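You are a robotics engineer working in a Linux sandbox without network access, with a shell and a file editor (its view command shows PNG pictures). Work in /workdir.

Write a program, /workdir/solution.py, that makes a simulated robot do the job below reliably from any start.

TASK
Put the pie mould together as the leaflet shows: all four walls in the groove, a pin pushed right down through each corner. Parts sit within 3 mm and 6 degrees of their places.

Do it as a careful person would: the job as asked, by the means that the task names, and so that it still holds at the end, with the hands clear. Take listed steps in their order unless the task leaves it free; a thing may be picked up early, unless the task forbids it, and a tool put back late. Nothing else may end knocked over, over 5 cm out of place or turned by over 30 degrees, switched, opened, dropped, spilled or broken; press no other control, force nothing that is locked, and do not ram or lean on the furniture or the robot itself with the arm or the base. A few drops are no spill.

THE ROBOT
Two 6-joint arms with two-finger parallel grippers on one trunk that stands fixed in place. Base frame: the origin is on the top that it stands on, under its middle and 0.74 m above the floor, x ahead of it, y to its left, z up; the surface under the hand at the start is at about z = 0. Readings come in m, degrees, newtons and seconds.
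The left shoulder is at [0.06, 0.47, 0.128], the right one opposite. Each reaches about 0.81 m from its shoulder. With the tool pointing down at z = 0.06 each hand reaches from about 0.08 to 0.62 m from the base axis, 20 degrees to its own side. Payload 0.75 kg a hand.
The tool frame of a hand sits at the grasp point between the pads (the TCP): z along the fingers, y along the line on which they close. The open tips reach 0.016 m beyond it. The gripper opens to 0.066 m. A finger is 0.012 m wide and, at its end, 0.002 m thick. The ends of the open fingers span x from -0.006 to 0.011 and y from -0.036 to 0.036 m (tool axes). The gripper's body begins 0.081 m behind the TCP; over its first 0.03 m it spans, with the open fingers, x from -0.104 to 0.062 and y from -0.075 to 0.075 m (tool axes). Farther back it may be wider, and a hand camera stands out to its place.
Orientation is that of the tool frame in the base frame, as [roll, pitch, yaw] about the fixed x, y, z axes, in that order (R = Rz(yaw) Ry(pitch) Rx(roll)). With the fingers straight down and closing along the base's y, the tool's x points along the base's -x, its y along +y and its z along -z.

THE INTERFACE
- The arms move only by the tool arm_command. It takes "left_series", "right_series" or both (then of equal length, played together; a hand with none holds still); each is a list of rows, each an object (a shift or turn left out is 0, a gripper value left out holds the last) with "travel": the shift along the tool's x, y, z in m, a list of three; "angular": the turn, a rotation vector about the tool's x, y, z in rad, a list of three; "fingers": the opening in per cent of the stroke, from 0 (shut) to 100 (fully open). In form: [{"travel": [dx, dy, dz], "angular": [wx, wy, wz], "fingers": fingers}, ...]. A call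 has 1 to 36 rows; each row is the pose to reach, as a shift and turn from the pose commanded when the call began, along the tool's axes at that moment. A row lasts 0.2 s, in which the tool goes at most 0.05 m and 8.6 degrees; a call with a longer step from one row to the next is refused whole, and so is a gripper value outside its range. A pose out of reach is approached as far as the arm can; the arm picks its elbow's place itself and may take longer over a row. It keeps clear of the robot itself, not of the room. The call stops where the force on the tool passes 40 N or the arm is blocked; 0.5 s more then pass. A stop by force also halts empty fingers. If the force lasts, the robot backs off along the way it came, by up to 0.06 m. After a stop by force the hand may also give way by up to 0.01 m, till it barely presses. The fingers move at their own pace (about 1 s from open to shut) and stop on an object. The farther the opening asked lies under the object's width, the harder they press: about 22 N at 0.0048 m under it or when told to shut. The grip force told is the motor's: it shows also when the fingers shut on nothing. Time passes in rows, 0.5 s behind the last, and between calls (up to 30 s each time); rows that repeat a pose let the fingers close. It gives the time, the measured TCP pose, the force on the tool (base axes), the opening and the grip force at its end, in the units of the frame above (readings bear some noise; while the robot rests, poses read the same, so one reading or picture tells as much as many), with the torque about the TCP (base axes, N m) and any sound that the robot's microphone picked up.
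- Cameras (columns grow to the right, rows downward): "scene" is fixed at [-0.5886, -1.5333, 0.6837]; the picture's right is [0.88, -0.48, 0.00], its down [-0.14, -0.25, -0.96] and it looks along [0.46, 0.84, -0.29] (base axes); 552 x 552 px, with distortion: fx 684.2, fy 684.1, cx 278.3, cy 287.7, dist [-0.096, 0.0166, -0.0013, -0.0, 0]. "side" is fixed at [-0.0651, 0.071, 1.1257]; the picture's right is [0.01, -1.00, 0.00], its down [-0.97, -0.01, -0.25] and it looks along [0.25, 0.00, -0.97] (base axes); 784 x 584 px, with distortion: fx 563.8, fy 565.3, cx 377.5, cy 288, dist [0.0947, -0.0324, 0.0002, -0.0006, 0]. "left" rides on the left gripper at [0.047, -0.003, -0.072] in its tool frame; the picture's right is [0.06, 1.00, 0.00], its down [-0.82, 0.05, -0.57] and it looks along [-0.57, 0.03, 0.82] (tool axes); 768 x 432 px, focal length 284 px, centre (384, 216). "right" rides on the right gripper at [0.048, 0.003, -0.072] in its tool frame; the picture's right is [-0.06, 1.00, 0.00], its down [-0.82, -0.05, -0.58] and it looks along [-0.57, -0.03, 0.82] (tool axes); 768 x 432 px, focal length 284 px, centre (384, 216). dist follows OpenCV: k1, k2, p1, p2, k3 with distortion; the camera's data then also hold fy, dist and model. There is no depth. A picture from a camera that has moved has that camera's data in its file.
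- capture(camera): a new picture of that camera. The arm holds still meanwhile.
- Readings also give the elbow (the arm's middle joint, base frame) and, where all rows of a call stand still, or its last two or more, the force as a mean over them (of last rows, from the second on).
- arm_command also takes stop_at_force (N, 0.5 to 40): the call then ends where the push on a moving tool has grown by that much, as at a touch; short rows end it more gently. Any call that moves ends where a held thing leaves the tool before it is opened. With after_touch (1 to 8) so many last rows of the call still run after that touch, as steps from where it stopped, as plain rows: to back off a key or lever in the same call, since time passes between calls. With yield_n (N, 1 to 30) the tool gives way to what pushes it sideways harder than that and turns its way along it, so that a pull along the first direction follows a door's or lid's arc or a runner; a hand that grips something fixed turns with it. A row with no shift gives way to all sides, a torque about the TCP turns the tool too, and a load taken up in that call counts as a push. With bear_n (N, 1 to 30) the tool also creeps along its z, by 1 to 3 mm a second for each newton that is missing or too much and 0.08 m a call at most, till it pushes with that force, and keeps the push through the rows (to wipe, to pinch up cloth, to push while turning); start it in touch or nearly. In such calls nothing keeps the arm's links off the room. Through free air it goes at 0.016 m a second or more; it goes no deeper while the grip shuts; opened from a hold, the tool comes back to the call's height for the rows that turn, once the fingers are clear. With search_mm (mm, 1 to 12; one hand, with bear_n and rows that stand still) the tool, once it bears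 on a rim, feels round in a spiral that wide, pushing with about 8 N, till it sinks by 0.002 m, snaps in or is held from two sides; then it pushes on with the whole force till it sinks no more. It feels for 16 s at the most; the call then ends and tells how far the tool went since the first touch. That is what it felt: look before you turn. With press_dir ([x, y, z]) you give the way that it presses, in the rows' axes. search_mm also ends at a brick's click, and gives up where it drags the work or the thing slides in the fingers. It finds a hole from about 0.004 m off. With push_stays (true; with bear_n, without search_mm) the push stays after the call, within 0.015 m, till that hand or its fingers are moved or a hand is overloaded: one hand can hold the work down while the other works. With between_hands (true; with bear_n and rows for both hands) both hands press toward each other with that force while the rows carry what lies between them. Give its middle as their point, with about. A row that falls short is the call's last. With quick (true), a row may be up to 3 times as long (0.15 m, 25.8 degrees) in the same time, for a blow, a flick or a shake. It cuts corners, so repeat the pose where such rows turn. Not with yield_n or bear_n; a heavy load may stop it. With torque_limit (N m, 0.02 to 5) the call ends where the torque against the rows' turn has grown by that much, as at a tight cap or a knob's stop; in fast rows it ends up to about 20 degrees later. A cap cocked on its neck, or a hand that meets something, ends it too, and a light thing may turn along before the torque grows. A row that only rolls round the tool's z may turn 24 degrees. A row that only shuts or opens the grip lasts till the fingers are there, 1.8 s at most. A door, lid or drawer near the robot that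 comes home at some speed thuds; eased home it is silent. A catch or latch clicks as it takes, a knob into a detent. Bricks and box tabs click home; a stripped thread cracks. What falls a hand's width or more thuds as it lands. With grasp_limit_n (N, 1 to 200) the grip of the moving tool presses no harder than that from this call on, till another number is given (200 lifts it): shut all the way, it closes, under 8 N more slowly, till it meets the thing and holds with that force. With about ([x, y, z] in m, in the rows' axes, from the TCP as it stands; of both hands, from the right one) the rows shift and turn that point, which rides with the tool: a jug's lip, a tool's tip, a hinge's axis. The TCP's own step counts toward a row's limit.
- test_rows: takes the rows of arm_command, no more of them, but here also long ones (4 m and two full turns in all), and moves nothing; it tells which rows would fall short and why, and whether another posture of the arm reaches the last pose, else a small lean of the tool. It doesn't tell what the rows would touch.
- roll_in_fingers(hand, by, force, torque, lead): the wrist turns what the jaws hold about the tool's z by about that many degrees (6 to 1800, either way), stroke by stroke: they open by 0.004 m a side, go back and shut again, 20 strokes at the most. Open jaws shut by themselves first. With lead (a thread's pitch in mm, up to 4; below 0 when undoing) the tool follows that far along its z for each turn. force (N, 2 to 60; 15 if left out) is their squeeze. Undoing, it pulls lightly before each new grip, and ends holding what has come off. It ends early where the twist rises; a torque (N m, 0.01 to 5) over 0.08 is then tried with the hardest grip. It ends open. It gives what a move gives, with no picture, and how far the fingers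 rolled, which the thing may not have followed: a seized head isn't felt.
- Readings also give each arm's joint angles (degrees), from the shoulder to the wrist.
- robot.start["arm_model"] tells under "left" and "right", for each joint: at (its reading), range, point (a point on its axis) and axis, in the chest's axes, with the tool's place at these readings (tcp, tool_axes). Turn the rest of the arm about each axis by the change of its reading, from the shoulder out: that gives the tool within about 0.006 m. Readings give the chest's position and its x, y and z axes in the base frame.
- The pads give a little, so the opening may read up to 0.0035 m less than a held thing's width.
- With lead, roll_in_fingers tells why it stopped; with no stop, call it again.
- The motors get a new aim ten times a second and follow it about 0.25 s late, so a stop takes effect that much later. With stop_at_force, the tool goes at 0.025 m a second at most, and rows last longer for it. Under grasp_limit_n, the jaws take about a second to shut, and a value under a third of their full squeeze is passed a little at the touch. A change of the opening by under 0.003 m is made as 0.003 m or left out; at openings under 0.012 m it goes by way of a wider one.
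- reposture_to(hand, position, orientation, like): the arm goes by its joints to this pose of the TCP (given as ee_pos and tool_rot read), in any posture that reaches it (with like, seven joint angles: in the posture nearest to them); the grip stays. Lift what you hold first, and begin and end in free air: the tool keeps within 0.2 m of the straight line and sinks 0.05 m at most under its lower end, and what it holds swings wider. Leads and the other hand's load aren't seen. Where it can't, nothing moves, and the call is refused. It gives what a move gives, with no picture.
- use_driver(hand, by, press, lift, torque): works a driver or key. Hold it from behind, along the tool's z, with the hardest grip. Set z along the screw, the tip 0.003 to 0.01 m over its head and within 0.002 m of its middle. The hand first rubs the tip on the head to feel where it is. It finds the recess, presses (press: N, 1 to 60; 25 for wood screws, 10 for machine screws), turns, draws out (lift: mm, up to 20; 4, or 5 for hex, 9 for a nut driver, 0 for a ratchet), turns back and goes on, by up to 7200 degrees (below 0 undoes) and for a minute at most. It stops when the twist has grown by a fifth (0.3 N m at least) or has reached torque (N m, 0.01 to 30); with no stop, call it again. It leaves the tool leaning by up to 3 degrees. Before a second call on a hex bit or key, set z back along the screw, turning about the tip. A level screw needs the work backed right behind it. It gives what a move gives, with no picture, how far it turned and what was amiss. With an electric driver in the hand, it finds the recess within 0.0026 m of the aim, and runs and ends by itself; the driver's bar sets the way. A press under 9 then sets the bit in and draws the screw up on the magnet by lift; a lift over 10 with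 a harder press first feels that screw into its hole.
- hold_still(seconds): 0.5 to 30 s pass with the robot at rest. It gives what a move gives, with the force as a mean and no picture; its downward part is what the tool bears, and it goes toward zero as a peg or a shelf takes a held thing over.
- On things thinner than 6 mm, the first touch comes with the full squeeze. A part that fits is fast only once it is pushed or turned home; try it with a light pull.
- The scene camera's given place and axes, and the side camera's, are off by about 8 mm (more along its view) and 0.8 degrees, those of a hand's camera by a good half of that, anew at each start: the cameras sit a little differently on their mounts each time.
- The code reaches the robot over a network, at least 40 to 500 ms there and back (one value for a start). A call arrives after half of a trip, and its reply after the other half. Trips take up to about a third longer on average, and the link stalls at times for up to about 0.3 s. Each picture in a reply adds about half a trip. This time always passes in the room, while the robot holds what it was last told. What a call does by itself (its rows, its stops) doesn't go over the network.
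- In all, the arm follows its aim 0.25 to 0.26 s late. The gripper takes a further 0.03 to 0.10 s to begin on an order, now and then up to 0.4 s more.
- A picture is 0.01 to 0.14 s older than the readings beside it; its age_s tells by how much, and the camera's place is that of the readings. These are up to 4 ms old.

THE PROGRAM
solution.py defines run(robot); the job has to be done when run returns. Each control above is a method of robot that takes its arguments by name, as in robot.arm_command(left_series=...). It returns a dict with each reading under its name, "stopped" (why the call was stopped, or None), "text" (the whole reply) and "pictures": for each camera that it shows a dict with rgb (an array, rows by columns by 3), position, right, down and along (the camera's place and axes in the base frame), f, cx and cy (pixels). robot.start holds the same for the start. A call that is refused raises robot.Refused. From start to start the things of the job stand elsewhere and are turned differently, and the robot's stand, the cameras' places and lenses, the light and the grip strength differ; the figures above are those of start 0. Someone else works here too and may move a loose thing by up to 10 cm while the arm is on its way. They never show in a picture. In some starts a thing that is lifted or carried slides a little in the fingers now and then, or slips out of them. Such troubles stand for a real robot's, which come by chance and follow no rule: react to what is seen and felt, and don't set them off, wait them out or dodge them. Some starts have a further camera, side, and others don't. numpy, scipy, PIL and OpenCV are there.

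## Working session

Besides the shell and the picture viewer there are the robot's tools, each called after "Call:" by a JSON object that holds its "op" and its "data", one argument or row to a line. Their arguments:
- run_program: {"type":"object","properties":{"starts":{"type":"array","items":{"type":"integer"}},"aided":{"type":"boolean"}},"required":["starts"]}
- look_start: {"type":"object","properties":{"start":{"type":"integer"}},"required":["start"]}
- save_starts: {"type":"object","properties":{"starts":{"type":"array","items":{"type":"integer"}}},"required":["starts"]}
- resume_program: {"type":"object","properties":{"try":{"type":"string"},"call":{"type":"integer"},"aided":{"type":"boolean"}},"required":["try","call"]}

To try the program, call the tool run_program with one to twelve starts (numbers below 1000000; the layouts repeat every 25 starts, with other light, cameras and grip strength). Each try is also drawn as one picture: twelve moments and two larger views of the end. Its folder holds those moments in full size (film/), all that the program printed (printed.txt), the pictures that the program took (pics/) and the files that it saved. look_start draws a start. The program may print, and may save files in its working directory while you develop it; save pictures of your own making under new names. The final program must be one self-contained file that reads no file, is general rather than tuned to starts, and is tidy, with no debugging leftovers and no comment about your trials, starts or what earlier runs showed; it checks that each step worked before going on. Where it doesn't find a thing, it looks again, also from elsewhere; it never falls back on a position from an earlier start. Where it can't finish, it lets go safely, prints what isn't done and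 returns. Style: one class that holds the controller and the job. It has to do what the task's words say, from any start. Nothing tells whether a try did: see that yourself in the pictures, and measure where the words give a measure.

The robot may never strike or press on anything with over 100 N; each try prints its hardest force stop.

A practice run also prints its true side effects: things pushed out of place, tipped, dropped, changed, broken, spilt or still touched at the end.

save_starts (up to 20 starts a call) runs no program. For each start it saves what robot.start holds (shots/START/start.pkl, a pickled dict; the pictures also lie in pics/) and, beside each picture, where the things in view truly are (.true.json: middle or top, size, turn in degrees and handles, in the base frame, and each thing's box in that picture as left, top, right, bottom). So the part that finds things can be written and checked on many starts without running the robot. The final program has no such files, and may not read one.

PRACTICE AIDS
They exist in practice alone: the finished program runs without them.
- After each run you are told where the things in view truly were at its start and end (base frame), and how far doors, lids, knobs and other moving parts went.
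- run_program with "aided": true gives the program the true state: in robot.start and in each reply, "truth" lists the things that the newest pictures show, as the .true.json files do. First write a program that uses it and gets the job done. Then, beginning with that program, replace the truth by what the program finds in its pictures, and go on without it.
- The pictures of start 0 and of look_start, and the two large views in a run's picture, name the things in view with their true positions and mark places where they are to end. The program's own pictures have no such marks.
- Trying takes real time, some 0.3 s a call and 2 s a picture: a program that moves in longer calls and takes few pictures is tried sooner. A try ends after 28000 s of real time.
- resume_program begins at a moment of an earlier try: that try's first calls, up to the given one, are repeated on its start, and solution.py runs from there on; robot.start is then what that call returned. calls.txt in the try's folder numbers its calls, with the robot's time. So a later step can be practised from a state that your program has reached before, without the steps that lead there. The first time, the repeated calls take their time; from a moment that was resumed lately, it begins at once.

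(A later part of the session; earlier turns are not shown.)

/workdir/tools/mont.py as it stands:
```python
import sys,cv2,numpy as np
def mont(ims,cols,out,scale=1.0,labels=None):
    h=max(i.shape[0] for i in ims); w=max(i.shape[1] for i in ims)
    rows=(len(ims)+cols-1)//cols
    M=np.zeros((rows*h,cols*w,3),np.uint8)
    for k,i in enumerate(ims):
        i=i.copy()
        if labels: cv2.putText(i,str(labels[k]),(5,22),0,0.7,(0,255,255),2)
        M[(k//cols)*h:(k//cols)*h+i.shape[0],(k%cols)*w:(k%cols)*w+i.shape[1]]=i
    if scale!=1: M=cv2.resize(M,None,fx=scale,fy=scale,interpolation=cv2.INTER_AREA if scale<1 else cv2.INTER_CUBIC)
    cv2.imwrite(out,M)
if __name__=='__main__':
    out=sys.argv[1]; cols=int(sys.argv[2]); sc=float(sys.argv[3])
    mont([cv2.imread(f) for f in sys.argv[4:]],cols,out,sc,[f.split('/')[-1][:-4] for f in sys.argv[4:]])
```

Call:
{"op": "run_program", "data": {
  "starts": [112,113,114,115,116,117,118,119,120,121,122,123],
  "aided": true
}}

```text
start 112: the program ran to its end; ended at 3373 s after 1013 calls; force stops 0; side effects: pm block on the floor; pm pin on the floor; pm pin on the floor; pm pin on the floor; picture: runs/042_start112/film.png
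truly, at the start (base frame, m): mould base middle [0.24, 0.035, 0.007], turned 118.0 degrees; short mould wall middle [0.139, 0.231, 0.052], turned 92.0 degrees; long mould wall middle [0.064, -0.212, 0.052], turned 93.0 degrees; short mould wall middle [0.079, 0.229, 0.052], turned 92.0 degrees; long mould wall middle [0.004, -0.215, 0.052], turned 93.0 degrees; corner pin middle [0.254, 0.253, 0.058], turned 95.0 degrees; corner pin middle [0.253, 0.298, 0.058], turned 95.0 degrees; corner pin middle [0.249, 0.343, 0.058], turned 95.0 degrees; corner pin middle [0.245, 0.391, 0.058], turned 95.0 degrees; pin block middle [0.249, 0.322, 0.018], turned 95.0 degrees; narrow rack middle [0.109, 0.23, 0.015], turned 92.0 degrees; wide rack middle [0.034, -0.214, 0.015], turned 93.0 degrees
truly, at the end (base frame, m): mould base middle [0.22, 0.082, 0.007], turned 108.0 degrees; short mould wall middle [0.25, -0.009, 0.044], turned -162.0 degrees; long mould wall middle [0.261, 0.095, 0.044], turned 108.0 degrees; short mould wall middle [0.192, 0.168, 0.044], turned -162.0 degrees; long mould wall middle [0.186, 0.07, 0.044], turned 108.0 degrees; corner pin middle [0.174, 0.275, 0.014], turned 83.0 degrees; corner pin middle [0.47, -0.083, -0.736], turned 130.0 degrees; corner pin middle [0.897, 0.541, -0.736], turned 87.0 degrees; narrow rack middle [0.111, 0.23, 0.015], turned 92.0 degrees
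Setback: the base is not where it was.
Setback: pin 1 has slipped out of the fingers.
Setback: the base is not where it was.
Setback: the base is not where it was.
Setback: the pin block is not where it was.
Setback: not found: pin block.
Setback: not found: pin block.
Setback: not found: pin block.
Setback: pin 1 has slipped out of the fingers.
Setback: not found: pin block.
Setback: not found: pin block.
Setback: not found: pin block.
Setback: not found: pin block.
Setback: not found: pin block.
Setback: not found: pin block.
Setback: not found: pin block.
Not put in: pin, pin, pin, pin.

start 113: the program ran to its end; ended at 884 s after 463 calls; force stops 0; side effects: none; picture: runs/042_start113/film.png
truly, at the start (base frame, m): mould base middle [0.189, 0.079, 0.007], turned -85.0 degrees; short mould wall middle [0.177, -0.143, 0.052], turned -90.0 degrees; long mould wall middle [0.224, 0.4, 0.052], turned -116.0 degrees; short mould wall middle [0.237, -0.143, 0.052], turned -90.0 degrees; long mould wall middle [0.278, 0.374, 0.052], turned -116.0 degrees; corner pin middle [0.037, -0.113, 0.058], turned -79.0 degrees; corner pin middle [0.042, -0.158, 0.058], turned -79.0 degrees; corner pin middle [0.051, -0.202, 0.058], turned -79.0 degrees; corner pin middle [0.059, -0.249, 0.058], turned -79.0 degrees; wide rack middle [0.251, 0.387, 0.015], turned -116.0 degrees; leaflet middle [0.391, 0.011, 0.133], turned -89.0 degrees; narrow rack middle [0.207, -0.143, 0.015], turned -90.0 degrees
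truly, at the end (base frame, m): mould base middle [0.134, 0.017, 0.007], turned -76.0 degrees; short mould wall middle [0.112, 0.106, 0.044], turned -166.0 degrees; long mould wall middle [0.098, 0.007, 0.044], turned 104.0 degrees; short mould wall middle [0.156, -0.072, 0.044], turned -166.0 degrees; long mould wall middle [0.17, 0.026, 0.044], turned 104.0 degrees; corner pin middle [0.12, -0.082, 0.058], turned -77.0 degrees; corner pin middle [0.148, 0.116, 0.058], turned -78.0 degrees; corner pin middle [0.192, -0.063, 0.058], turned -76.0 degrees; corner pin middle [0.075, 0.097, 0.058], turned -76.0 degrees; wide rack middle [0.248, 0.389, 0.015], turned -116.0 degrees; narrow rack middle [0.208, -0.143, 0.015], turned -90.0 degrees
The mould is together.

start 114: the program ran to its end; ended at 834 s after 436 calls; force stops 0; side effects: none; picture: runs/042_start114/film.png
truly, at the start (base frame, m): mould base middle [0.151, 0.016, 0.007], turned 104.0 degrees; short mould wall middle [-0.004, 0.257, 0.052], turned 91.0 degrees; long mould wall middle [0.111, -0.226, 0.052], turned 91.0 degrees; short mould wall middle [-0.064, 0.255, 0.052], turned 91.0 degrees; long mould wall middle [0.051, -0.227, 0.052], turned 91.0 degrees; corner pin middle [0.115, 0.182, 0.058], turned 77.0 degrees; corner pin middle [0.128, 0.225, 0.058], turned 77.0 degrees; corner pin middle [0.138, 0.269, 0.058], turned 77.0 degrees; corner pin middle [0.149, 0.315, 0.058], turned 77.0 degrees; pin block middle [0.132, 0.248, 0.018], turned 77.0 degrees; wide rack middle [0.081, -0.226, 0.015], turned 91.0 degrees; narrow rack middle [-0.034, 0.256, 0.015], turned 91.0 degrees
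truly, at the end (base frame, m): mould base middle [0.146, 0.028, 0.007], turned 84.0 degrees; short mould wall middle [0.136, -0.063, 0.044], turned 174.0 degrees; long mould wall middle [0.183, 0.025, 0.044], turned 84.0 degrees; short mould wall middle [0.155, 0.12, 0.044], turned 174.0 degrees; long mould wall middle [0.109, 0.032, 0.044], turned 84.0 degrees; corner pin middle [0.118, 0.124, 0.058], turned 85.0 degrees; corner pin middle [0.173, -0.067, 0.058], turned 85.0 degrees; corner pin middle [0.192, 0.116, 0.058], turned 85.0 degrees; corner pin middle [0.1, -0.058, 0.058], turned 84.0 degrees; pin block middle [0.131, 0.251, 0.018], turned 77.0 degrees; wide rack middle [0.081, -0.226, 0.015], turned 91.0 degrees
The mould is together.

start 115: the program ran to its end; ended at 757 s after 419 calls; force stops 0; side effects: none; picture: runs/042_start115/film.png
truly, at the start (base frame, m): mould base middle [0.151, 0.003, 0.007], turned -100.0 degrees; short mould wall middle [0.153, -0.262, 0.052], turned -60.0 degrees; long mould wall middle [0.085, 0.24, 0.052], turned -65.0 degrees; short mould wall middle [0.204, -0.232, 0.052], turned -60.0 degrees; long mould wall middle [0.139, 0.265, 0.052], turned -65.0 degrees; corner pin middle [0.005, -0.178, 0.058], turned -78.0 degrees; corner pin middle [0.012, -0.223, 0.058], turned -78.0 degrees; corner pin middle [0.021, -0.267, 0.058], turned -78.0 degrees; corner pin middle [0.031, -0.314, 0.058], turned -78.0 degrees; leaflet middle [0.368, -0.029, 0.133], turned -89.0 degrees; narrow rack middle [0.179, -0.247, 0.015], turned -60.0 degrees; wide rack middle [0.112, 0.253, 0.015], turned -65.0 degrees; pin block middle [0.018, -0.246, 0.018], turned -78.0 degrees
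truly, at the end (base frame, m): mould base middle [0.145, -0.058, 0.007], turned -100.0 degrees; short mould wall middle [0.16, 0.033, 0.044], turned 170.0 degrees; long mould wall middle [0.109, -0.051, 0.044], turned -100.0 degrees; short mould wall middle [0.13, -0.149, 0.044], turned 170.0 degrees; long mould wall middle [0.181, -0.065, 0.044], turned -100.0 degrees; corner pin middle [0.094, -0.142, 0.058], turned -100.0 degrees; corner pin middle [0.197, 0.026, 0.058], turned -100.0 degrees; corner pin middle [0.166, -0.155, 0.058], turned -100.0 degrees; corner pin middle [0.123, 0.039, 0.058], turned -98.0 degrees; narrow rack middle [0.181, -0.246, 0.015], turned -60.0 degrees; wide rack middle [0.112, 0.253, 0.015], turned -65.0 degrees; pin block middle [0.019, -0.246, 0.018], turned -78.0 degrees
The mould is together.

start 116: the program ran to its end; ended at 1759 s after 670 calls; force stops 0; side effects: none; picture: runs/042_start116/film.png
truly, at the start (base frame, m): mould base middle [0.153, 0.056, 0.007], turned 74.0 degrees; short mould wall middle [0.003, 0.259, 0.052], turned 61.0 degrees; long mould wall middle [0.132, -0.243, 0.052], turned 66.0 degrees; short mould wall middle [-0.05, 0.288, 0.052], turned 61.0 degrees; long mould wall middle [0.077, -0.219, 0.052], turned 66.0 degrees; corner pin middle [0.188, 0.287, 0.058], turned 70.0 degrees; corner pin middle [0.206, 0.328, 0.058], turned 70.0 degrees; corner pin middle [0.222, 0.371, 0.058], turned 70.0 degrees; corner pin middle [0.238, 0.415, 0.058], turned 70.0 degrees; pin block middle [0.213, 0.351, 0.018], turned 70.0 degrees; wide rack middle [0.104, -0.231, 0.015], turned 66.0 degrees; narrow rack middle [-0.024, 0.274, 0.015], turned 61.0 degrees
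truly, at the end (base frame, m): mould base middle [0.135, 0.063, 0.007], turned 65.0 degrees; short mould wall middle [0.097, -0.019, 0.044], turned 155.0 degrees; long mould wall middle [0.313, -0.517, 0.002], turned -3.0 degrees; short mould wall middle [0.174, 0.15, 0.044], turned 155.0 degrees; long mould wall middle [0.096, 0.081, 0.044], turned 65.0 degrees; corner pin middle [0.188, 0.287, 0.058], turned 70.0 degrees; corner pin middle [0.206, 0.328, 0.058], turned 70.0 degrees; corner pin middle [0.222, 0.371, 0.058], turned 70.0 degrees; corner pin middle [0.238, 0.415, 0.058], turned 70.0 degrees; pin block middle [0.213, 0.351, 0.018], turned 70.0 degrees; wide rack middle [0.105, -0.231, 0.015], turned 66.0 degrees
Setback: long wall 2 has slipped out of the fingers.
Setback: the base is not where it was.
Setback: long wall 2 does not go down into the groove.
Setback: long wall 2 does not go down into the groove.
Setback: long wall 2 does not go down into the groove.
Setback: long wall 2 does not go down into the groove.
Setback: long wall 2 does not go down into the groove.
Setback: the base is not where it was.
Setback: the base is not where it was.
Setback: the base is not where it was.
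Setback: the base is not where it was.
Setback: the base is not where it was.
Setback: the base is not where it was.
Setback: the base is not where it was.
Setback: the base is not where it was.
Setback: the base is not where it was.
Setback: long wall 2 does not go back into the wide rack.
Not put in: long wall, pin, pin, pin, pin.

start 117: the program ran to its end; ended at 761 s after 442 calls; force stops 0; side effects: none; picture: runs/042_start117/film.png
truly, at the start (base frame, m): mould base middle [0.075, 0.132, 0.007], turned 12.0 degrees; short mould wall middle [0.085, 0.306, 0.052], turned 122.0 degrees; long mould wall middle [0.259, -0.109, 0.052], turned 107.0 degrees; short mould wall middle [0.034, 0.275, 0.052], turned 122.0 degrees; long mould wall middle [0.202, -0.127, 0.052], turned 107.0 degrees; corner pin middle [0.235, 0.258, 0.058], turned 75.0 degrees; corner pin middle [0.249, 0.3, 0.058], turned 75.0 degrees; corner pin middle [0.261, 0.344, 0.058], turned 75.0 degrees; corner pin middle [0.273, 0.39, 0.058], turned 75.0 degrees; wide rack middle [0.23, -0.118, 0.015], turned 107.0 degrees; pin block middle [0.254, 0.324, 0.018], turned 75.0 degrees; narrow rack middle [0.06, 0.291, 0.015], turned 122.0 degrees
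truly, at the end (base frame, m): mould base middle [0.103, 0.092, 0.007], turned -77.0 degrees; short mould wall middle [0.083, 0.182, 0.044], turned 13.0 degrees; long mould wall middle [0.067, 0.084, 0.044], turned 103.0 degrees; short mould wall middle [0.123, 0.003, 0.044], turned 13.0 degrees; long mould wall middle [0.139, 0.101, 0.044], turned 102.0 degrees; corner pin middle [0.159, 0.011, 0.058], turned 102.0 degrees; corner pin middle [0.047, 0.173, 0.058], turned 102.0 degrees; corner pin middle [0.087, -0.005, 0.058], turned 102.0 degrees; corner pin middle [0.12, 0.19, 0.058], turned 103.0 degrees; pin block middle [0.254, 0.324, 0.018], turned 75.0 degrees; narrow rack middle [0.059, 0.29, 0.015], turned 122.0 degrees
The mould is together.

start 118: the program ran to its end; ended at 769 s after 430 calls; force stops 0; side effects: none; picture: runs/042_start118/film.png
truly, at the start (base frame, m): mould base middle [0.114, 0.137, 0.007], turned -11.0 degrees; short mould wall middle [0.093, 0.29, 0.052], turned 95.0 degrees; long mould wall middle [0.115, -0.26, 0.052], turned 63.0 degrees; short mould wall middle [0.033, 0.285, 0.052], turned 95.0 degrees; long mould wall middle [0.061, -0.232, 0.052], turned 63.0 degrees; corner pin middle [0.187, 0.284, 0.058], turned 58.0 degrees; corner pin middle [0.213, 0.321, 0.058], turned 58.0 degrees; corner pin middle [0.236, 0.36, 0.058], turned 58.0 degrees; corner pin middle [0.261, 0.401, 0.058], turned 58.0 degrees; pin block middle [0.224, 0.342, 0.018], turned 58.0 degrees; narrow rack middle [0.063, 0.287, 0.015], turned 95.0 degrees; wide rack middle [0.088, -0.246, 0.015], turned 63.0 degrees
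truly, at the end (base frame, m): mould base middle [0.119, 0.095, 0.007], turned -69.0 degrees; short mould wall middle [0.151, 0.008, 0.044], turned 22.0 degrees; long mould wall middle [0.153, 0.108, 0.044], turned 111.0 degrees; short mould wall middle [0.086, 0.18, 0.044], turned 21.0 degrees; long mould wall middle [0.084, 0.081, 0.044], turned 111.0 degrees; corner pin middle [0.052, 0.166, 0.058], turned 113.0 degrees; corner pin middle [0.187, 0.022, 0.058], turned 112.0 degrees; corner pin middle [0.121, 0.195, 0.058], turned -68.0 degrees; corner pin middle [0.118, -0.006, 0.058], turned -68.0 degrees; pin block middle [0.22, 0.344, 0.018], turned 58.0 degrees; narrow rack middle [0.062, 0.288, 0.015], turned 95.0 degrees; wide rack middle [0.088, -0.246, 0.015], turned 63.0 degrees
Setback: short wall 1 has slipped out of the fingers.
The mould is together.

start 119: the program ran to its end; ended at 953 s after 468 calls; force stops 0; side effects: none; picture: runs/042_start119/film.png
truly, at the start (base frame, m): mould base middle [0.171, 0.08, 0.007], turned 63.0 degrees; short mould wall middle [0.045, 0.304, 0.052], turned 105.0 degrees; long mould wall middle [0.195, -0.233, 0.052], turned 62.0 degrees; short mould wall middle [-0.013, 0.288, 0.052], turned 105.0 degrees; long mould wall middle [0.142, -0.205, 0.052], turned 62.0 degrees; corner pin middle [0.202, 0.25, 0.058], turned 66.0 degrees; corner pin middle [0.223, 0.29, 0.058], turned 66.0 degrees; corner pin middle [0.242, 0.331, 0.058], turned 66.0 degrees; corner pin middle [0.262, 0.375, 0.058], turned 66.0 degrees; pin block middle [0.232, 0.313, 0.018], turned 66.0 degrees; wide rack middle [0.168, -0.219, 0.015], turned 62.0 degrees; narrow rack middle [0.016, 0.296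, 0.015], turned 105.0 degrees
truly, at the end (base frame, m): mould base middle [0.17, 0.074, 0.007], turned 64.0 degrees; short mould wall middle [0.131, -0.009, 0.044], turned 154.0 degrees; long mould wall middle [0.204, 0.058, 0.044], turned 64.0 degrees; short mould wall middle [0.211, 0.157, 0.044], turned 154.0 degrees; long mould wall middle [0.137, 0.091, 0.044], turned 64.0 degrees; corner pin middle [0.178, 0.174, 0.058], turned 64.0 degrees; corner pin middle [0.164, -0.024, 0.058], turned 62.0 degrees; corner pin middle [0.244, 0.141, 0.058], turned 63.0 degrees; corner pin middle [0.098, 0.008, 0.058], turned 63.0 degrees; pin block middle [0.231, 0.314, 0.018], turned 65.0 degrees; wide rack middle [0.169, -0.219, 0.015], turned 63.0 degrees; narrow rack middle [0.015, 0.296, 0.015], turned 105.0 degrees
The mould is together.

start 120: the program ran to its end; ended at 904 s after 421 calls; force stops 0; side effects: none; picture: runs/042_start120/film.png
truly, at the start (base frame, m): mould base middle [0.268, 0.069, 0.007], turned -106.0 degrees; short mould wall middle [0.227, -0.17, 0.052], turned -76.0 degrees; long mould wall middle [0.034, 0.254, 0.052], turned -101.0 degrees; short mould wall middle [0.285, -0.156, 0.052], turned -76.0 degrees; long mould wall middle [0.093, 0.242, 0.052], turned -101.0 degrees; corner pin middle [0.07, -0.138, 0.058], turned -77.0 degrees; corner pin middle [0.077, -0.182, 0.058], turned -77.0 degrees; corner pin middle [0.088, -0.226, 0.058], turned -77.0 degrees; corner pin middle [0.099, -0.272, 0.058], turned -77.0 degrees; narrow rack middle [0.256, -0.163, 0.015], turned -76.0 degrees; leaflet middle [0.489, 0.149, 0.133], turned -92.0 degrees; pin block middle [0.084, -0.205, 0.018], turned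 -77.0 degrees; wide rack middle [0.064, 0.248, 0.015], turned -101.0 degrees
truly, at the end (base frame, m): mould base middle [0.148, -0.013, 0.007], turned -76.0 degrees; short mould wall middle [0.125, 0.076, 0.044], turned -166.0 degrees; long mould wall middle [0.112, -0.022, 0.044], turned -76.0 degrees; short mould wall middle [0.171, -0.102, 0.044], turned -166.0 degrees; long mould wall middle [0.184, -0.004, 0.044], turned -76.0 degrees; corner pin middle [0.135, -0.111, 0.058], turned -76.0 degrees; corner pin middle [0.161, 0.085, 0.058], turned -74.0 degrees; corner pin middle [0.206, -0.092, 0.058], turned -75.0 degrees; corner pin middle [0.089, 0.068, 0.058], turned -76.0 degrees; wide rack middle [0.063, 0.248, 0.015], turned -101.0 degrees; narrow rack middle [0.256, -0.163, 0.015], turned -77.0 degrees; pin block middle [0.085, -0.208, 0.018], turned -77.0 degrees; leaflet middle [0.489, 0.149, 0.133], turned -92.0 degrees
Setback: the mouth of the corner is not to be seen.
The mould is together.

start 121: the program ran to its end; ended at 887 s after 506 calls; force stops 0; side effects: none; picture: runs/042_start121/film.png
truly, at the start (base frame, m): mould base middle [0.206, 0.099, 0.007], turned -3.0 degrees; short mould wall middle [0.059, 0.254, 0.052], turned 89.0 degrees; long mould wall middle [0.212, -0.24, 0.052], turned 92.0 degrees; short mould wall middle [-0.001, 0.256, 0.052], turned 89.0 degrees; long mould wall middle [0.152, -0.242, 0.052], turned 92.0 degrees; corner pin middle [0.317, 0.209, 0.058], turned 117.0 degrees; corner pin middle [0.299, 0.251, 0.058], turned 117.0 degrees; corner pin middle [0.278, 0.291, 0.058], turned 117.0 degrees; corner pin middle [0.256, 0.333, 0.058], turned 117.0 degrees;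 pin block middle [0.286, 0.271, 0.018], turned 117.0 degrees; wide rack middle [0.182, -0.241, 0.015], turned 92.0 degrees; narrow rack middle [0.029, 0.255, 0.015], turned 89.0 degrees
truly, at the end (base frame, m): mould base middle [0.188, 0.073, 0.007], turned 36.0 degrees; short mould wall middle [0.114, 0.019, 0.044], turned 125.0 degrees; long mould wall middle [0.21, 0.043, 0.044], turned 36.0 degrees; short mould wall middle [0.263, 0.127, 0.044], turned 126.0 degrees; long mould wall middle [0.167, 0.103, 0.044], turned 36.0 degrees; corner pin middle [0.242, 0.157, 0.058], turned 36.0 degrees; corner pin middle [0.136, -0.011, 0.058], turned 36.0 degrees; corner pin middle [0.285, 0.098, 0.058], turned 35.0 degrees; corner pin middle [0.093, 0.049, 0.058], turned 37.0 degrees; pin block middle [0.285, 0.272, 0.018], turned 117.0 degrees; wide rack middle [0.18, -0.242, 0.015], turned 92.0 degrees; narrow rack middle [0.029, 0.255, 0.015], turned 89.0 degrees
Setback: pin 1 is not home in its corner.
The mould is together.

start 122: the program ran to its end; ended at 902 s after 485 calls; force stops 0; side effects: none; picture: runs/042_start122/film.png
truly, at the start (base frame, m): mould base middle [0.19, 0.116, 0.007], turned -4.0 degrees; short mould wall middle [0.189, -0.179, 0.052], turned -98.0 degrees; long mould wall middle [0.186, 0.377, 0.052], turned -109.0 degrees; short mould wall middle [0.249, -0.188, 0.052], turned -98.0 degrees; long mould wall middle [0.243, 0.357, 0.052], turned -109.0 degrees; corner pin middle [0.1, -0.13, 0.058], turned -118.0 degrees; corner pin middle [0.077, -0.169, 0.058], turned -118.0 degrees; corner pin middle [0.055, -0.208, 0.058], turned -118.0 degrees; corner pin middle [0.033, -0.25, 0.058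], turned -118.0 degrees; wide rack middle [0.214, 0.367, 0.015], turned -109.0 degrees; narrow rack middle [0.219, -0.184, 0.015], turned -98.0 degrees
truly, at the end (base frame, m): mould base middle [0.188, -0.034, 0.007], turned -23.0 degrees; short mould wall middle [0.273, -0.071, 0.044], turned -114.0 degrees; long mould wall middle [0.203, -0.001, 0.044], turned -23.0 degrees; short mould wall middle [0.104, 0.001, 0.044], turned -113.0 degrees; long mould wall middle [0.174, -0.068, 0.044], turned -23.0 degrees; corner pin middle [0.118, 0.035, 0.058], turned -26.0 degrees; corner pin middle [0.258, -0.104, 0.058], turned 157.0 degrees; corner pin middle [0.09, -0.033, 0.058], turned -23.0 degrees; corner pin middle [0.288, -0.037, 0.058], turned 157.0 degrees; wide rack middle [0.212, 0.368, 0.015], turned -109.0 degrees; narrow rack middle [0.216, -0.184, 0.015], turned -98.0 degrees
The mould is together.

start 123: the program ran to its end; ended at 752 s after 406 calls; force stops 0; side effects: none; picture: runs/042_start123/film.png
truly, at the start (base frame, m): mould base middle [0.179, 0.019, 0.007], turned 91.0 degrees; short mould wall middle [0.175, -0.151, 0.052], turned -94.0 degrees; long mould wall middle [0.155, 0.311, 0.052], turned -107.0 degrees; short mould wall middle [0.235, -0.155, 0.052], turned -94.0 degrees; long mould wall middle [0.213, 0.294, 0.052], turned -107.0 degrees; corner pin middle [0.091, -0.154, 0.058], turned -112.0 degrees; corner pin middle [0.072, -0.195, 0.058], turned -112.0 degrees; corner pin middle [0.055, -0.237, 0.058], turned -112.0 degrees; corner pin middle [0.037, -0.281, 0.058], turned -112.0 degrees; leaflet middle [0.451, 0.011, 0.133], turned -71.0 degrees; narrow rack middle [0.205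, -0.153, 0.015], turned -94.0 degrees; wide rack middle [0.184, 0.303, 0.015], turned -107.0 degrees; pin block middle [0.064, -0.218, 0.018], turned -112.0 degrees
truly, at the end (base frame, m): mould base middle [0.13, 0.01, 0.007], turned 110.0 degrees; short mould wall middle [0.099, 0.097, 0.044], turned -160.0 degrees; long mould wall middle [0.095, -0.002, 0.044], turned -70.0 degrees; short mould wall middle [0.162, -0.076, 0.044], turned -160.0 degrees; long mould wall middle [0.165, 0.023, 0.044], turned -70.0 degrees; corner pin middle [0.127, -0.088, 0.058], turned -70.0 degrees; corner pin middle [0.134, 0.108, 0.058], turned -70.0 degrees; corner pin middle [0.196, -0.063, 0.058], turned -69.0 degrees; corner pin middle [0.064, 0.084, 0.058], turned 111.0 degrees; wide rack middle [0.182, 0.303, 0.015], turned -106.0 degrees; pin block middle [0.063, -0.219, 0.018], turned -112.0 degrees; narrow rack middle [0.204, -0.153, 0.015], turned -94.0 degrees
The mould is together.
```

```bash
cd /workdir; python tools/summ.py 042; grep -nE '^(>>|!!|HALT|LEANT)' runs/042_start112/log.txt | head -70
```

```text
112 FAIL n8 ['short[-96   0  44] yaw0 tilt6', 'long [  0 -43  44] yaw0 tilt9', 'short[90  0 44] yaw0 tilt3'] 1147.2/25/87 slide 2 str 2 back 1 BAD 244 mis 0 halt 0 noent 0 leant 0 0.644 [slide_base left #12: the base is not where it was #18] [fetch left pin 1 #234: pin 1 has slipped out of the fingers #245] [seat_pin left pin 1 #266: the base is not where it was #269] [seat_pin left pin 1 #275: the base is not where it was #278] [put_back left #284: the pin block is not where it was #287]
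113 OK 1.1/2/0 slide 1 str 4 back 0 BAD 6 mis 0 halt 0 noent 0 leant 0 0.65
114 OK 1.7/1/0 slide 1 str 3 back 0 BAD 7 mis 3 halt 0 noent 0 leant 0 0.626
115 OK 1.5/2/0 slide 1 str 3 back 0 BAD 8 mis 0 halt 0 noent 0 leant 0 0.673 fetch 228
116 FAIL n8 ['short[-90   0  44] yaw0 tilt3', 'long [-450 -406    2] yaw68 tilt90', 'short[95  1 44] yaw0 tilt6'] 584.1/68/90 slide 0 str 1 back 1 BAD 33 mis 22 halt 60 noent 0 leant 0 0.628 [fetch right long wall 2 #133: long wall 2 has slipped out of the fingers #147] [seat_wall right long wall 2 #165: the base is not where it was #189] [seat_wall right long wall 2 #197: long wall 2 does not go down into the groove #225] [seat_wall right long wall 2 #232: long wall 2 does not go down into the groove #258] [seat_wall right long wall 2 #264: long wall 2 does not go down into the groove #294]
117 OK 1.6/1/0 slide 1 str 3 back 0 BAD 6 mis 2 halt 2 noent 1 leant 0 0.655 fetch 62
118 OK 1.9/2/0 slide 1 str 2 back 0 BAD 7 mis 3 halt 0 noent 0 leant 0 0.651 fetch 164 [seat_wall left short wall 1 #44: short wall 1 has slipped out of the fingers #45]
119 OK 1.7/2/0 slide 0 str 5 back 0 BAD 10 mis 4 halt 0 noent 0 leant 0 0.648
120 OK 1.3/2/0 slide 1 str 2 back 0 BAD 14 mis 3 halt 0 noent 0 leant 0 0.652 fetch 119 [seat_pin right pin 4 #368: the mouth of the corner is not to be seen #374]
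121 OK 1.3/1/0 slide 1 str 4 back 0 BAD 10 mis 3 halt 0 noent 1 leant 0 0.614 [check_pin left pin 1 #442: pin 1 is not home in its corner #444]
122 OK 1.4/3/0 slide 1 str 5 back 0 BAD 8 mis 3 halt 0 noent 0 leant 0 0.608
123 OK 1.3/1/1 slide 1 str 2 back 0 BAD 10 mis 4 halt 0 noent 0 leant 0 0.615
7:>> find #6
30:>> slide_base left #12
40:!! SETBACK the base is not where it was #18
44:>> find #21
51:>> slide_base left #23
71:>> fetch left short wall 1 #39
89:>> seat_wall left short wall 1 #51
121:>> fetch left short wall 2 #71
147:>> seat_wall left short wall 2 #91
182:>> oversee right ['short wall 1', 'short wall 2'] #114
192:>> fetch right long wall 1 #118
209:>> seat_wall right long wall 1 #129
249:>> oversee right ['short wall 1', 'short wall 2', 'long wall 1'] #152
260:>> fetch right long wall 2 #155
280:>> seat_wall right long wall 2 #169
332:>> oversee left ['short wall 1', 'short wall 2', 'long wall 1', 'long wall 2'] #204
346:>> straighten short wall 1 #208
379:>> oversee left ['short wall 1', 'short wall 2', 'long wall 1', 'long wall 2'] #231
392:>> fetch left pin 1 #234
408:!! SETBACK pin 1 has slipped out of the fingers #245
413:>> fetch left pin 1 #249
432:>> oversee right ['short wall 1', 'short wall 2', 'long wall 1', 'long wall 2'] #262
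446:>> seat_pin left pin 1 #266
451:!! SETBACK the base is not where it was #269
453:>> find #270
460:>> oversee right ['short wall 1', 'short wall 2', 'long wall 1', 'long wall 2'] #272
473:>> seat_pin left pin 1 #275
478:!! SETBACK the base is not where it was #278
480:>> find #279
487:>> oversee right ['short wall 1', 'short wall 2', 'long wall 1', 'long wall 2'] #281
500:>> straighten short wall 1 #284
501:>> put_back left #284
506:!! SETBACK the pin block is not where it was #287
508:>> find #288
649:!! SETBACK not found: pin block #353
651:>> find #354
792:!! SETBACK not found: pin block #419
794:>> find #420
935:!! SETBACK not found: pin block #485
937:>> find #486
1067:!! SETBACK pin 1 has slipped out of the fingers #547
1070:>> find #549
1211:!! SETBACK not found: pin block #614
1213:>> find #615
1354:!! SETBACK not found: pin block #680
1356:>> find #681
1497:!! SETBACK not found: pin block #746
1499:>> find #747
1640:!! SETBACK not found: pin block #812
1642:>> find #813
1783:!! SETBACK not found: pin block #878
1785:>> find #879
1926:!! SETBACK not found: pin block #944
1928:>> find #945
2069:!! SETBACK not found: pin block #1010
```

View /workdir/runs/042_start112/film.png

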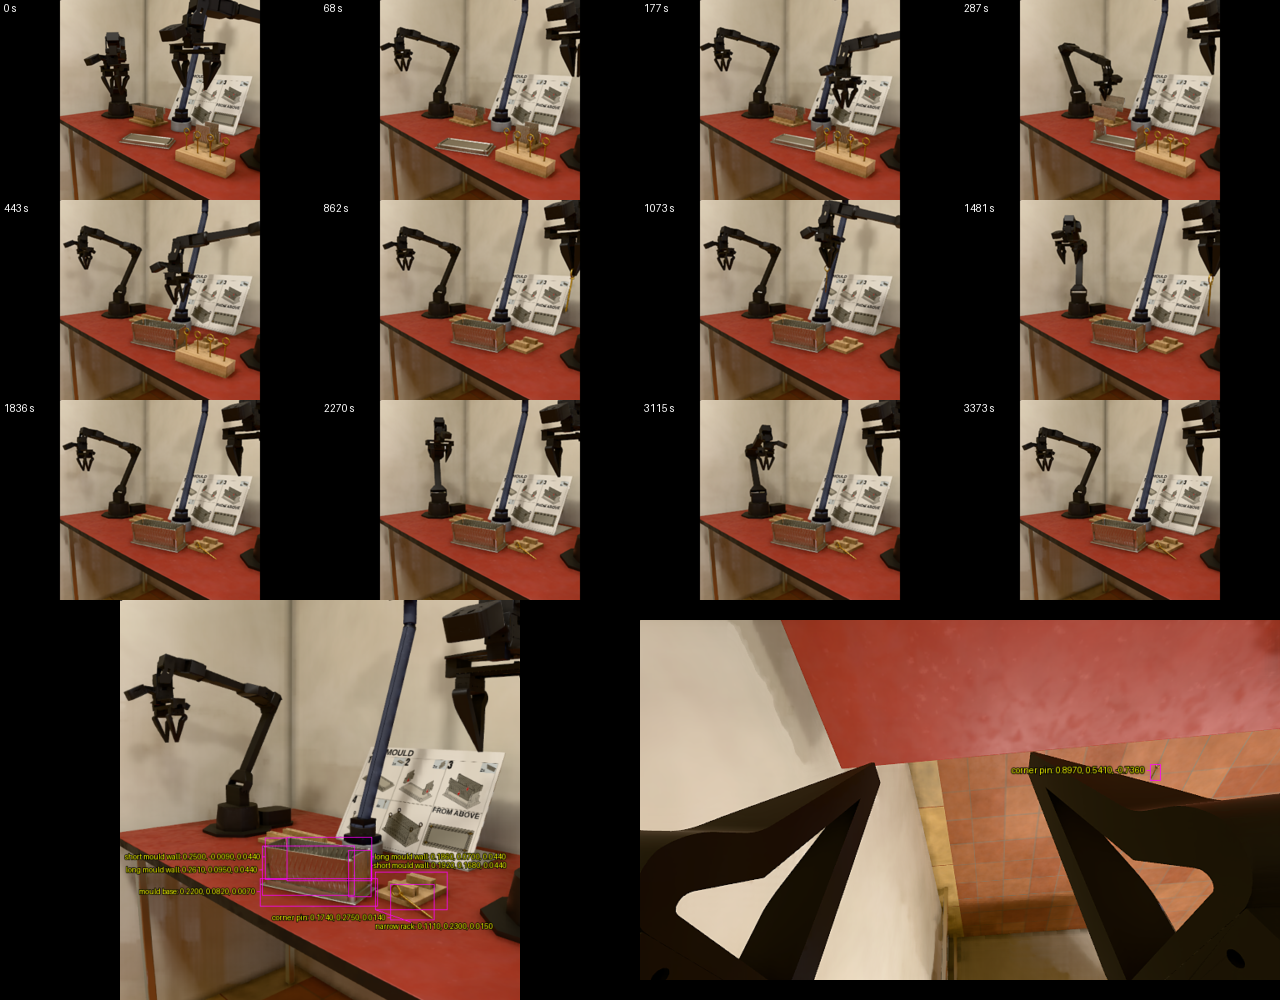

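```bash
cd /workdir; sed -n 379,510p runs/042_start112/log.txt | cut -c1-620
```

```text
>> oversee left ['short wall 1', 'short wall 2', 'long wall 1', 'long wall 2'] #231
    f l 22 err [-3.1  1.3 -0.9  0.2  0.2 -0.2] [ 0.3  1.2 -1.5] 0.0658 z 0.188 e 100 
  search l base None
  o60 l base m 0.54 n 121 |x| 0.5 d [-0.7  0.2 -0.5  0.2  0.   0.2] 
  o60 l short wall 1 m 0.47 n 67 |x| 0.2 d [-0.1  0.  -0.2 -0.1  0.  -0. ] 
  o60 l short wall 2 m 0.54 n 62 |x| 1.5 d [ 0.3  0.   0.2 -5.   0.  -0. ] 
  o60 l long wall 1 m 0.51 n 164 |x| 0.1 d [-0.1 -0.   0.   0.  -0.  -0. ] 
  o60 l long wall 2 m 0.67 n 165 |x| 2.5 d [ 0.1  0.   0.1 -8.5  0.1 -0.1] 
REL short wall 1 [ 0.   0.  -0.  -0.1 -0.   0. ]
REL short wall 2 [ 0.7  0.   0.  -5.   0.   0. ]
REL long wall 1 [ 0.4 -0.  -0.  -0.  -0.   0. ]
REL long wall 2 [ 0.7  0.   0.  -8.4  0.  -0.1]
TILTS [('short', [0.25, -0.009, 0.044], 6), ('long ', [0.261, 0.095, 0.044], 9), ('short', [0.192, 0.17, 0.044], 0), ('long ', [0.185, 0.071, 0.044], 0)]
>> fetch left pin 1 #234
    f l 10 err [-0.2 -2.8  2.7 -0.4 -0.2 -0.3] [ 0.5 -2.4  0.7] 0.0255 z 0.191 e 111 
  search l pin block None
  o61 l pin block m 0.58 n 83 |x| 1.2 d [-2.7  0.8  0.8  0.1  0.2 -0. ] 
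  o61 l pin 1 m 0.44 n 56 |x| 1.1 d [-0.3  0.1 -0.  -1.7 -1.5  0.6] 
    f l 9 err [-0.3  0.7  0.4 -0.2  0.4 -0.4] [ 0.  -0.1  0.5] 0.0255 z 0.140 e 118 
  o62 l pin block m 0.60 n 80 |x| 0.4 d [ 0.5  0.1  0.4  0.  -0.1  0.1] 
  o62 l pin 1 m 0.36 n 64 |x| 0.3 d [-0.1 -0.1 -0.  -0.   0.1  0.4] 
    f l 7 err [-1.   1.2 -0.2 -0.   0.   0.3] [1.  0.1 1. ] 0.0255 z 0.107 e 123 
  o63 l pin block m 0.57 n 70 |x| 0.4 d [ 0.2  0.1  0.4  0.  -0.1  0. ] 
  o63 l pin 1 m 0.32 n 75 |x| 0.8 d [-0.  -0.2 -0.1 -0.3  0.1  0.2] 
    f l 3 err [ 0.4 -0.8 -1.2 -0.  -0.2 -0.2] [0.9 0.2 2.1] 0.0255 z 0.105 e 123 
    f l 3 err [ 1.1  0.7 -0.1  0.1 -0.3 -0.1] [0.5 0.3 0.7] 0.0255 z 0.105 e 123 
    f l 3 err [ 0.7  0.6 -0.7  0.3 -0.2  0.3] [-0.8  0.8  0.8] 0.0255 z 0.104 e 123 
   trim [ 0.4  0.3 -0.4  0.1 -0.2  0.4]
   grip l (0, 6) 0.0029 [-0.5  0.1  2.3]
!! SETBACK pin 1 has slipped out of the fingers #245
truth  [('mould', [0.22, 0.082, 0.007], 108.0, 0), ('short', [0.25, -0.009, 0.044], -162.0, 6), ('long ', [0.261, 0.095, 0.044], 108.0, 9), ('short', [0.192, 0.17, 0.044], -162.0, 0), ('long ', [0.185, 0.071, 0.044], 108.0, 0), ('corne', [0.253, 0.252, 0.058], 97.0, 5), ('corne', [0.252, 0.298, 0.058], 95.0, 2), ('corne', [0.249, 0.343, 0.058], 95.0, 2), ('corne', [0.244, 0.391, 0.058], 95.0, 2), ('pin b', [0.249, 0.322, 0.018], 95.0, 0), ('narro', [0.111, 0.23, 0.015], 92.0, 0)]
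   grip l (0.02,) 0.02 [1.1 0.  0.9]
    f l 6 err [-0.9 -0.6 -1.4 -0.1  0.1 -0.1] [-0.3  0.3 -2.6] 0.02 z 0.158 e 116 
    f l 3 err [ 0.1 -0.3 -0.  -0.1 -0.1 -0. ] [-1.1 -0.7 -1.4] 0.02 z 0.159 e 115 
>> fetch left pin 1 #249
    f l 4 err [-0.7 -0.7 -0.4  0.2 -0.   0.2] [-0.4  0.2 -1.2] 0.0251 z 0.189 e 111 
  search l pin block None
  o64 l pin block m 0.58 n 83 |x| 0.4 d [-0.8  0.8  0.   0.1  0.  -0.3] 
  o64 l pin 1 m 0.39 n 57 |x| 0.9 d [-0.5 -0.1 -0.  -2.8 -2.  -1.2] 
    f l 9 err [ 1.7  0.4 -0.2 -0.1  0.2 -0.1] [0.3 0.9 1.2] 0.0251 z 0.139 e 118 
  o65 l pin block m 0.59 n 78 |x| 0.5 d [ 0.4 -0.1  0.5  0.  -0.1  0.1] 
  o65 l pin 1 m 0.40 n 67 |x| 0.6 d [-0.2 -0.4 -0.1 -0.4  0.1  0.3] 
    f l 7 err [-1.3  1.2 -0.3  0.3  0.1 -0.3] [0.2 0.1 1.5] 0.0251 z 0.106 e 123 
  o66 l pin block m 0.55 n 72 |x| 0.4 d [ 0.6 -0.2  0.2 -0.  -0.   0. ] 
  o66 l pin 1 m 0.32 n 73 |x| 0.6 d [ 0.1 -0.2 -0.1 -0.   0.  -0.1] 
    f l 3 err [-1.3 -0.6 -1.2 -0.2  0.1  0.1] [ 0.7 -0.1  0.3] 0.0251 z 0.105 e 123 
    f l 3 err [ 0.2  1.3 -0.8  0.3  0.  -0. ] [-0.5  0.6  1. ] 0.0251 z 0.105 e 123 
    f l 3 err [ 0.2 -0.8 -0.3 -0.2  0.   0.1] [0.2 0.8 0.7] 0.0251 z 0.104 e 123 
   trim [ 0.2 -0.6 -0.4 -0.  -0.4  0.1]
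   grip l (0, 6) 0.0029 [-1.3  1.3  2.7]
    f l 13 err [-0.8  0.8 -3.2  0.3  0.   0.2] [-0.6  0.6 -5.1] 0.0029 z 0.156 e 117 
  o67 l pin 1 m 0.16 n 56 |x| 0.3 d [-2.4 -0.  -0.1  0.   1.3  0.1] BAD
    f l 6 err [-1.9  0.5 -3.6  0.1  0.2 -0.1] [ 0.1  0.7 -4.8] 0.0029 z 0.202 e 109 
>> oversee right ['short wall 1', 'short wall 2', 'long wall 1', 'long wall 2'] #262
    f l 16 err [ 1.5 -1.8  1.8 -0.4  0.  -0.4] [ 1.3  0.  -0.9] 0.0029 z 0.301 e 100 
    f r 32 err [-11.2   4.3   1.1  -0.5  -1.5  -0.2] [-1.6 -5.3 -2.5] 0.0659 z 0.191 e 44 
  search r base merit 1.04 m 0.46 n 646 at [227.  83.] 109
  o68 r base m 0.73 n 189 |x| 0.6 d [ 0.9  1.8 -0.2  0.1  0.2  0.2] 
  o68 r short wall 1 m 0.68 n 64 |x| 0.2 d [-0.2 -0.   0.1 -0.1 -0.1  0. ] 
  o68 r short wall 2 m 0.69 n 87 |x| 1.7 d [ 0.2  0.1  0.4 -5.4 -0.  -0. ] 
  o68 r long wall 1 m 0.67 n 165 |x| 0.5 d [-0.3 -0.   0.  -0.  -0.  -0.1] 
  o68 r long wall 2 m 0.82 n 167 |x| 2.5 d [ 0.3  0.  -0.  -8.5 -0.   0. ] 
REL short wall 1 [-0.2 -0.   0.   0.  -0.   0. ]
REL short wall 2 [ 1.   0.1  0.  -5.6  0.  -0. ]
REL long wall 1 [ 0.1  0.   0.  -0.1 -0.  -0.1]
REL long wall 2 [ 1.   0.  -0.  -8.5 -0.   0. ]
TILTS [('short', [0.25, -0.009, 0.044], 6), ('long ', [0.261, 0.095, 0.044], 9), ('short', [0.192, 0.17, 0.044], 0), ('long ', [0.185, 0.071, 0.044], 0)]
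>> seat_pin left pin 1 #266
    f r 32 err [-0.7 -0.2 -0.8  1.7 -0.1  0.4] [-1.8  0.2 -1.2] 0.0659 z 0.299 e 101 
    f l 22 err [-1.5  5.1 -5.5  1.1 -0.3  0.5] [-1.6  3.1 -4.2] 0.0029 z 0.205 e 100 
  search l base None
  o69 l base m 0.07 n 103 |x| 0.4 d [-1.4  0.4  0.2  0.   0.2 -0. ] BAD
!! SETBACK the base is not where it was #269
truth  [('mould', [0.22, 0.082, 0.007], 108.0, 0), ('short', [0.25, -0.009, 0.044], -162.0, 6), ('long ', [0.261, 0.095, 0.044], 108.0, 9), ('short', [0.192, 0.17, 0.044], -162.0, 0), ('long ', [0.185, 0.071, 0.044], 108.0, 0), ('corne', [0.186, 0.151, 0.163], 109.0, 16), ('corne', [0.176, 0.196, 0.142], 107.0, 24), ('corne', [0.165, 0.236, 0.127], 107.0, 24), ('corne', [0.153, 0.277, 0.112], 106.0, 24), ('pin b', [0.172, 0.2, 0.098], 106.0, 20), ('narro', [0.111, 0.23, 0.015], 92.0, 0), ('leafl', [-0.191, 0.021, 0.133], 91.0, 0)]
>> find #270
    f l 22 err [-2.4  2.1 -2.4 -0.2  0.4 -0.1] [ 1.2 -0.1 -2.6] 0.0029 z 0.296 e 101 
  o70 s wide rack m 0.68 n 128 |x| 1.2 d [-1.2  1.3 -1.  -0.1 -0.  -0.2] 
  o70 s pin block m 0.00 n 127 |x| 0.0 d [-0.  0.  0.  0.  0. -0.] BAD
  o70 s narrow rack m 0.61 n 83 |x| 0.9 d [ 0.  -2.2 -0.4 -0.   0.   0.1] 
  search s base merit 1.49 m 0.55 n 510 at [230.  83.] 109
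  o70 s base m 0.69 n 170 |x| 0.2 d [-0.1 -0.3 -0.2 -0.   0.   0.1] 
>> oversee right ['short wall 1', 'short wall 2', 'long wall 1', 'long wall 2'] #272
    f r 32 err [-9.   3.8  0.8 -0.8 -1.5 -0.2] [-2.4 -4.4 -2.2] 0.0659 z 0.191 e 43 
  search r base merit 0.96 m 0.39 n 659 at [240.  87.] 109
  o71 r base m 0.73 n 191 |x| 0.8 d [ 0.8  2.1 -0.5  0.1  0.1  0. ] 
  o71 r short wall 1 m 0.65 n 63 |x| 0.3 d [ 0.3 -0.   0.  -0.1 -0.   0. ] 
  o71 r short wall 2 m 0.70 n 87 |x| 1.7 d [ 0.1  0.2  0.4 -5.4  0.  -0. ] 
  o71 r long wall 1 m 0.55 n 165 |x| 0.5 d [ 0.1  0.   0.1 -0.2 -0.  -0.1] 
  o71 r long wall 2 m 0.81 n 167 |x| 2.4 d [-0.   0.   0.  -8.4 -0.   0.1] 
REL short wall 1 [ 0.  -0.   0.   0.1 -0.   0. ]
REL short wall 2 [ 1.1  0.1  0.  -5.5  0.  -0. ]
REL long wall 1 [ 0.1  0.   0.  -0.2 -0.  -0.1]
REL long wall 2 [ 1.   0.   0.  -8.4 -0.   0.1]
TILTS [('short', [0.25, -0.009, 0.044], 6), ('long ', [0.261, 0.095, 0.044], 9), ('short', [0.192, 0.17, 0.044], 0), ('long ', [0.185, 0.071, 0.044], 0)]
>> seat_pin left pin 1 #275
    f r 32 err [ 0.8  0.4 -3.3  1.6 -0.4  0.4] [-1.7  0.  -1.5] 0.0659 z 0.297 e 101 
    f l 23 err [-2.3 -1.8 -0.6  0.1 -0.1  0.2] [-0.4  2.8 -2. ] 0.0029 z 0.209 e 95 
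  search l base None
  o72 l base m 0.06 n 71 |x| 1.3 d [-0.7 -4.6  0.2 -0.6  0.1 -1. ] BAD
!! SETBACK the base is not where it was #278
truth  [('mould', [0.22, 0.082, 0.007], 108.0, 0), ('short', [0.25, -0.009, 0.044], -162.0, 6), ('long ', [0.261, 0.095, 0.044], 108.0, 9), ('short', [0.192, 0.168, 0.044], -162.0, 3), ('long ', [0.186, 0.07, 0.044], 108.0, 0), ('corne', [0.201, 0.134, 0.167], 108.0, 17), ('corne', [0.191, 0.177, 0.142], 106.0, 26), ('corne', [0.18, 0.217, 0.125], 106.0, 26), ('corne', [0.168, 0.257, 0.108], 106.0, 26), ('pin b', [0.189, 0.18, 0.098], 106.0, 22), ('narro', [0.111, 0.23, 0.015], 92.0, 0), ('leafl', [-0.191, 0.021, 0.133], 91.0, 0), ('wide ', [0.034, -0.214, 0.015], 93.0, 0)]
>> find #279
    f l 23 err [ 0.7  1.6  3.1 -0.1 -0.6 -0.5] [ 1.  -0.5 -4. ] 0.0029 z 0.302 e 100 
  o73 s wide rack m 0.70 n 128 |x| 0.8 d [-0.1  0.3 -0.7 -0.1 -0.  -0. ] 
  o73 s pin block m 0.00 n 127 |x| 0.0 d [ 0. -0.  0. -0.  0. -0.] BAD
  o73 s narrow rack m 0.62 n 83 |x| 0.4 d [ 0.1  0.  -0.4 -0.   0.  -0. ] 
  search s base merit 1.49 m 0.54 n 508 at [230.  83.] 109
  o73 s base m 0.71 n 169 |x| 0.2 d [ 0.  -0.2 -0.1 -0.   0.   0. ] 
>> oversee right ['short wall 1', 'short wall 2', 'long wall 1', 'long wall 2'] #281
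    f r 32 err [-10.7   3.7   1.3  -0.7  -1.6  -0.4] [-1.9 -6.2 -1.1] 0.0659 z 0.191 e 43 
  search r base merit 1.01 m 0.43 n 647 at [228.  83.] 108
  o74 r base m 0.71 n 192 |x| 0.7 d [ 0.4  1.9 -0.1  0.1  0.2  0. ] 
  o74 r short wall 1 m 0.69 n 72 |x| 0.9 d [-0.3 -0.   0.2  2.7 -0.1 -0. ] 
  o74 r short wall 2 m 0.66 n 88 |x| 1.6 d [-0.3  0.1  0.1 -5.5 -0.  -0.1] 
  o74 r long wall 1 m 0.63 n 166 |x| 0.9 d [-0.8  0.   0.  -0.2 -0.1 -0.1] 
  o74 r long wall 2 m 0.82 n 167 |x| 2.5 d [-0.1  0.   0.1 -8.5 -0.1  0.1] 
REL short wall 1 [-0.4 -0.   0.   2.7 -0.  -0. ]
REL short wall 2 [ 0.8  0.1  0.  -5.4 -0.  -0. ]
REL long wall 1 [-0.8  0.   0.  -0.2 -0.  -0.1]
REL long wall 2 [ 0.9  0.   0.  -8.5 -0.   0.1]
TILTS [('short', [0.25, -0.009, 0.044], 6), ('long ', [0.261, 0.095, 0.044], 9), ('short', [0.192, 0.168, 0.044], 3), ('long ', [0.186, 0.07, 0.044], 0)]
>> straighten short wall 1 #284
>> put_back left #284
    f r 32 err [-1.3 -0.3 -1.4  1.7  0.   0.5] [-2.4  0.8 -2.4] 0.0659 z 0.299 e 101 
    f l 16 err [-4.2 -2.7 -1.7  0.1  0.5  0.4] [ 0.1 -1.3 -2.6] 0.0029 z 0.217 e 106 
  search l pin block None
  o75 l pin block m 0.05 n 83 |x| 0.7 d [ 0.6 -3.1  0.2 -0.3 -0.1  0.2] BAD
!! SETBACK the pin block is not where it was #287
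truth  [('mould', [0.22, 0.082, 0.007], 108.0, 0), ('short', [0.25, -0.009, 0.044], -162.0, 6), ('long ', [0.261, 0.095, 0.044], 108.0, 9), ('short', [0.192, 0.168, 0.044], -162.0, 3), ('long ', [0.186, 0.07, 0.044], 108.0, 0), ('corne', [0.251, 0.242, 0.174], 96.0, 18), ('corne', [0.26, 0.284, 0.142], 85.0, 29), ('corne', [0.264, 0.324, 0.123], 85.0, 29), ('corne', [0.268, 0.365, 0.105], 85.0, 29), ('pin b', [0.257, 0.286, 0.098], 85.0, 25), ('narro', [0.111, 0.23, 0.015], 92.0, 0)]
>> find #288
    f l 16 err [ 1.6 -0.4  1.8 -0.4 -1.  -0.5] [ 1.4  0.  -1.4] 0.0029 z 0.301 e 101 
  o76 s base m 0.71 n 170 |x| 0.6 d [-0.3 -0.7 -0.1 -0.   0.   0.1] 
```

```bash
cd /workdir; cat tools/crop.py; sed -n 232,290p runs/042_start112/calls.txt | cut -c1-200
```

```text
import sys,cv2,glob
from mont import mont
# crop.py RUN x0 y0 x1 y1 cols scale n...   (coordinates of the 2x overlays)
run=glob.glob(f'/workdir/runs/{sys.argv[1]}*')[0]; x0,y0,x1,y1,cols=map(int,sys.argv[2:7]); ns=sys.argv[8:]
mont([cv2.imread(f'{run}/o{int(n):03d}.jpg')[y0:y1,x0:x1] for n in ns],cols,'/workdir/view/a.png',float(sys.argv[7]),ns)
232 485.1 s arm_command
233 485.3 s capture
234 490.1 s capture
235 492.9 s arm_command
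236 493.1 s capture
237 497.1 s arm_command
238 497.3 s capture
239 499.8 s arm_command
240 500.0 s capture
241 501.7 s arm_command
242 503.0 s arm_command
243 504.3 s arm_command
244 506.4 s arm_command
245 508.6 s arm_command
246 508.9 s capture
247 510.7 s arm_command
248 512.6 s arm_command
249 513.9 s arm_command
250 515.4 s arm_command
251 515.6 s capture
252 519.6 s arm_command
253 519.8 s capture
254 522.3 s arm_command
255 522.5 s capture
256 524.2 s arm_command
257 525.5 s arm_command
258 527.0 s arm_command
259 529.3 s arm_command
260 532.6 s arm_command
261 532.9 s capture
262 535.3 s arm_command
263 540.4 s arm_command
264 547.5 s arm_command
265 547.7 s capture
266 552.6 s capture
267 559.8 s arm_command
268 564.9 s arm_command
269 565.1 s capture
270 565.8 s capture
271 571.0 s arm_command
272 571.2 s capture
273 581.0 s arm_command
274 581.2 s capture
275 586.0 s capture
276 593.3 s arm_command
277 598.6 s arm_command
278 598.9 s capture
279 599.6 s capture
280 605.0 s arm_command
281 605.2 s capture
282 614.5 s arm_command
283 614.7 s capture
284 619.6 s capture
285 626.8 s arm_command
286 632.0 s arm_command
287 632.1 s capture
288 633.8 s capture
289 639.0 s arm_command
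290 639.2 s capture
```

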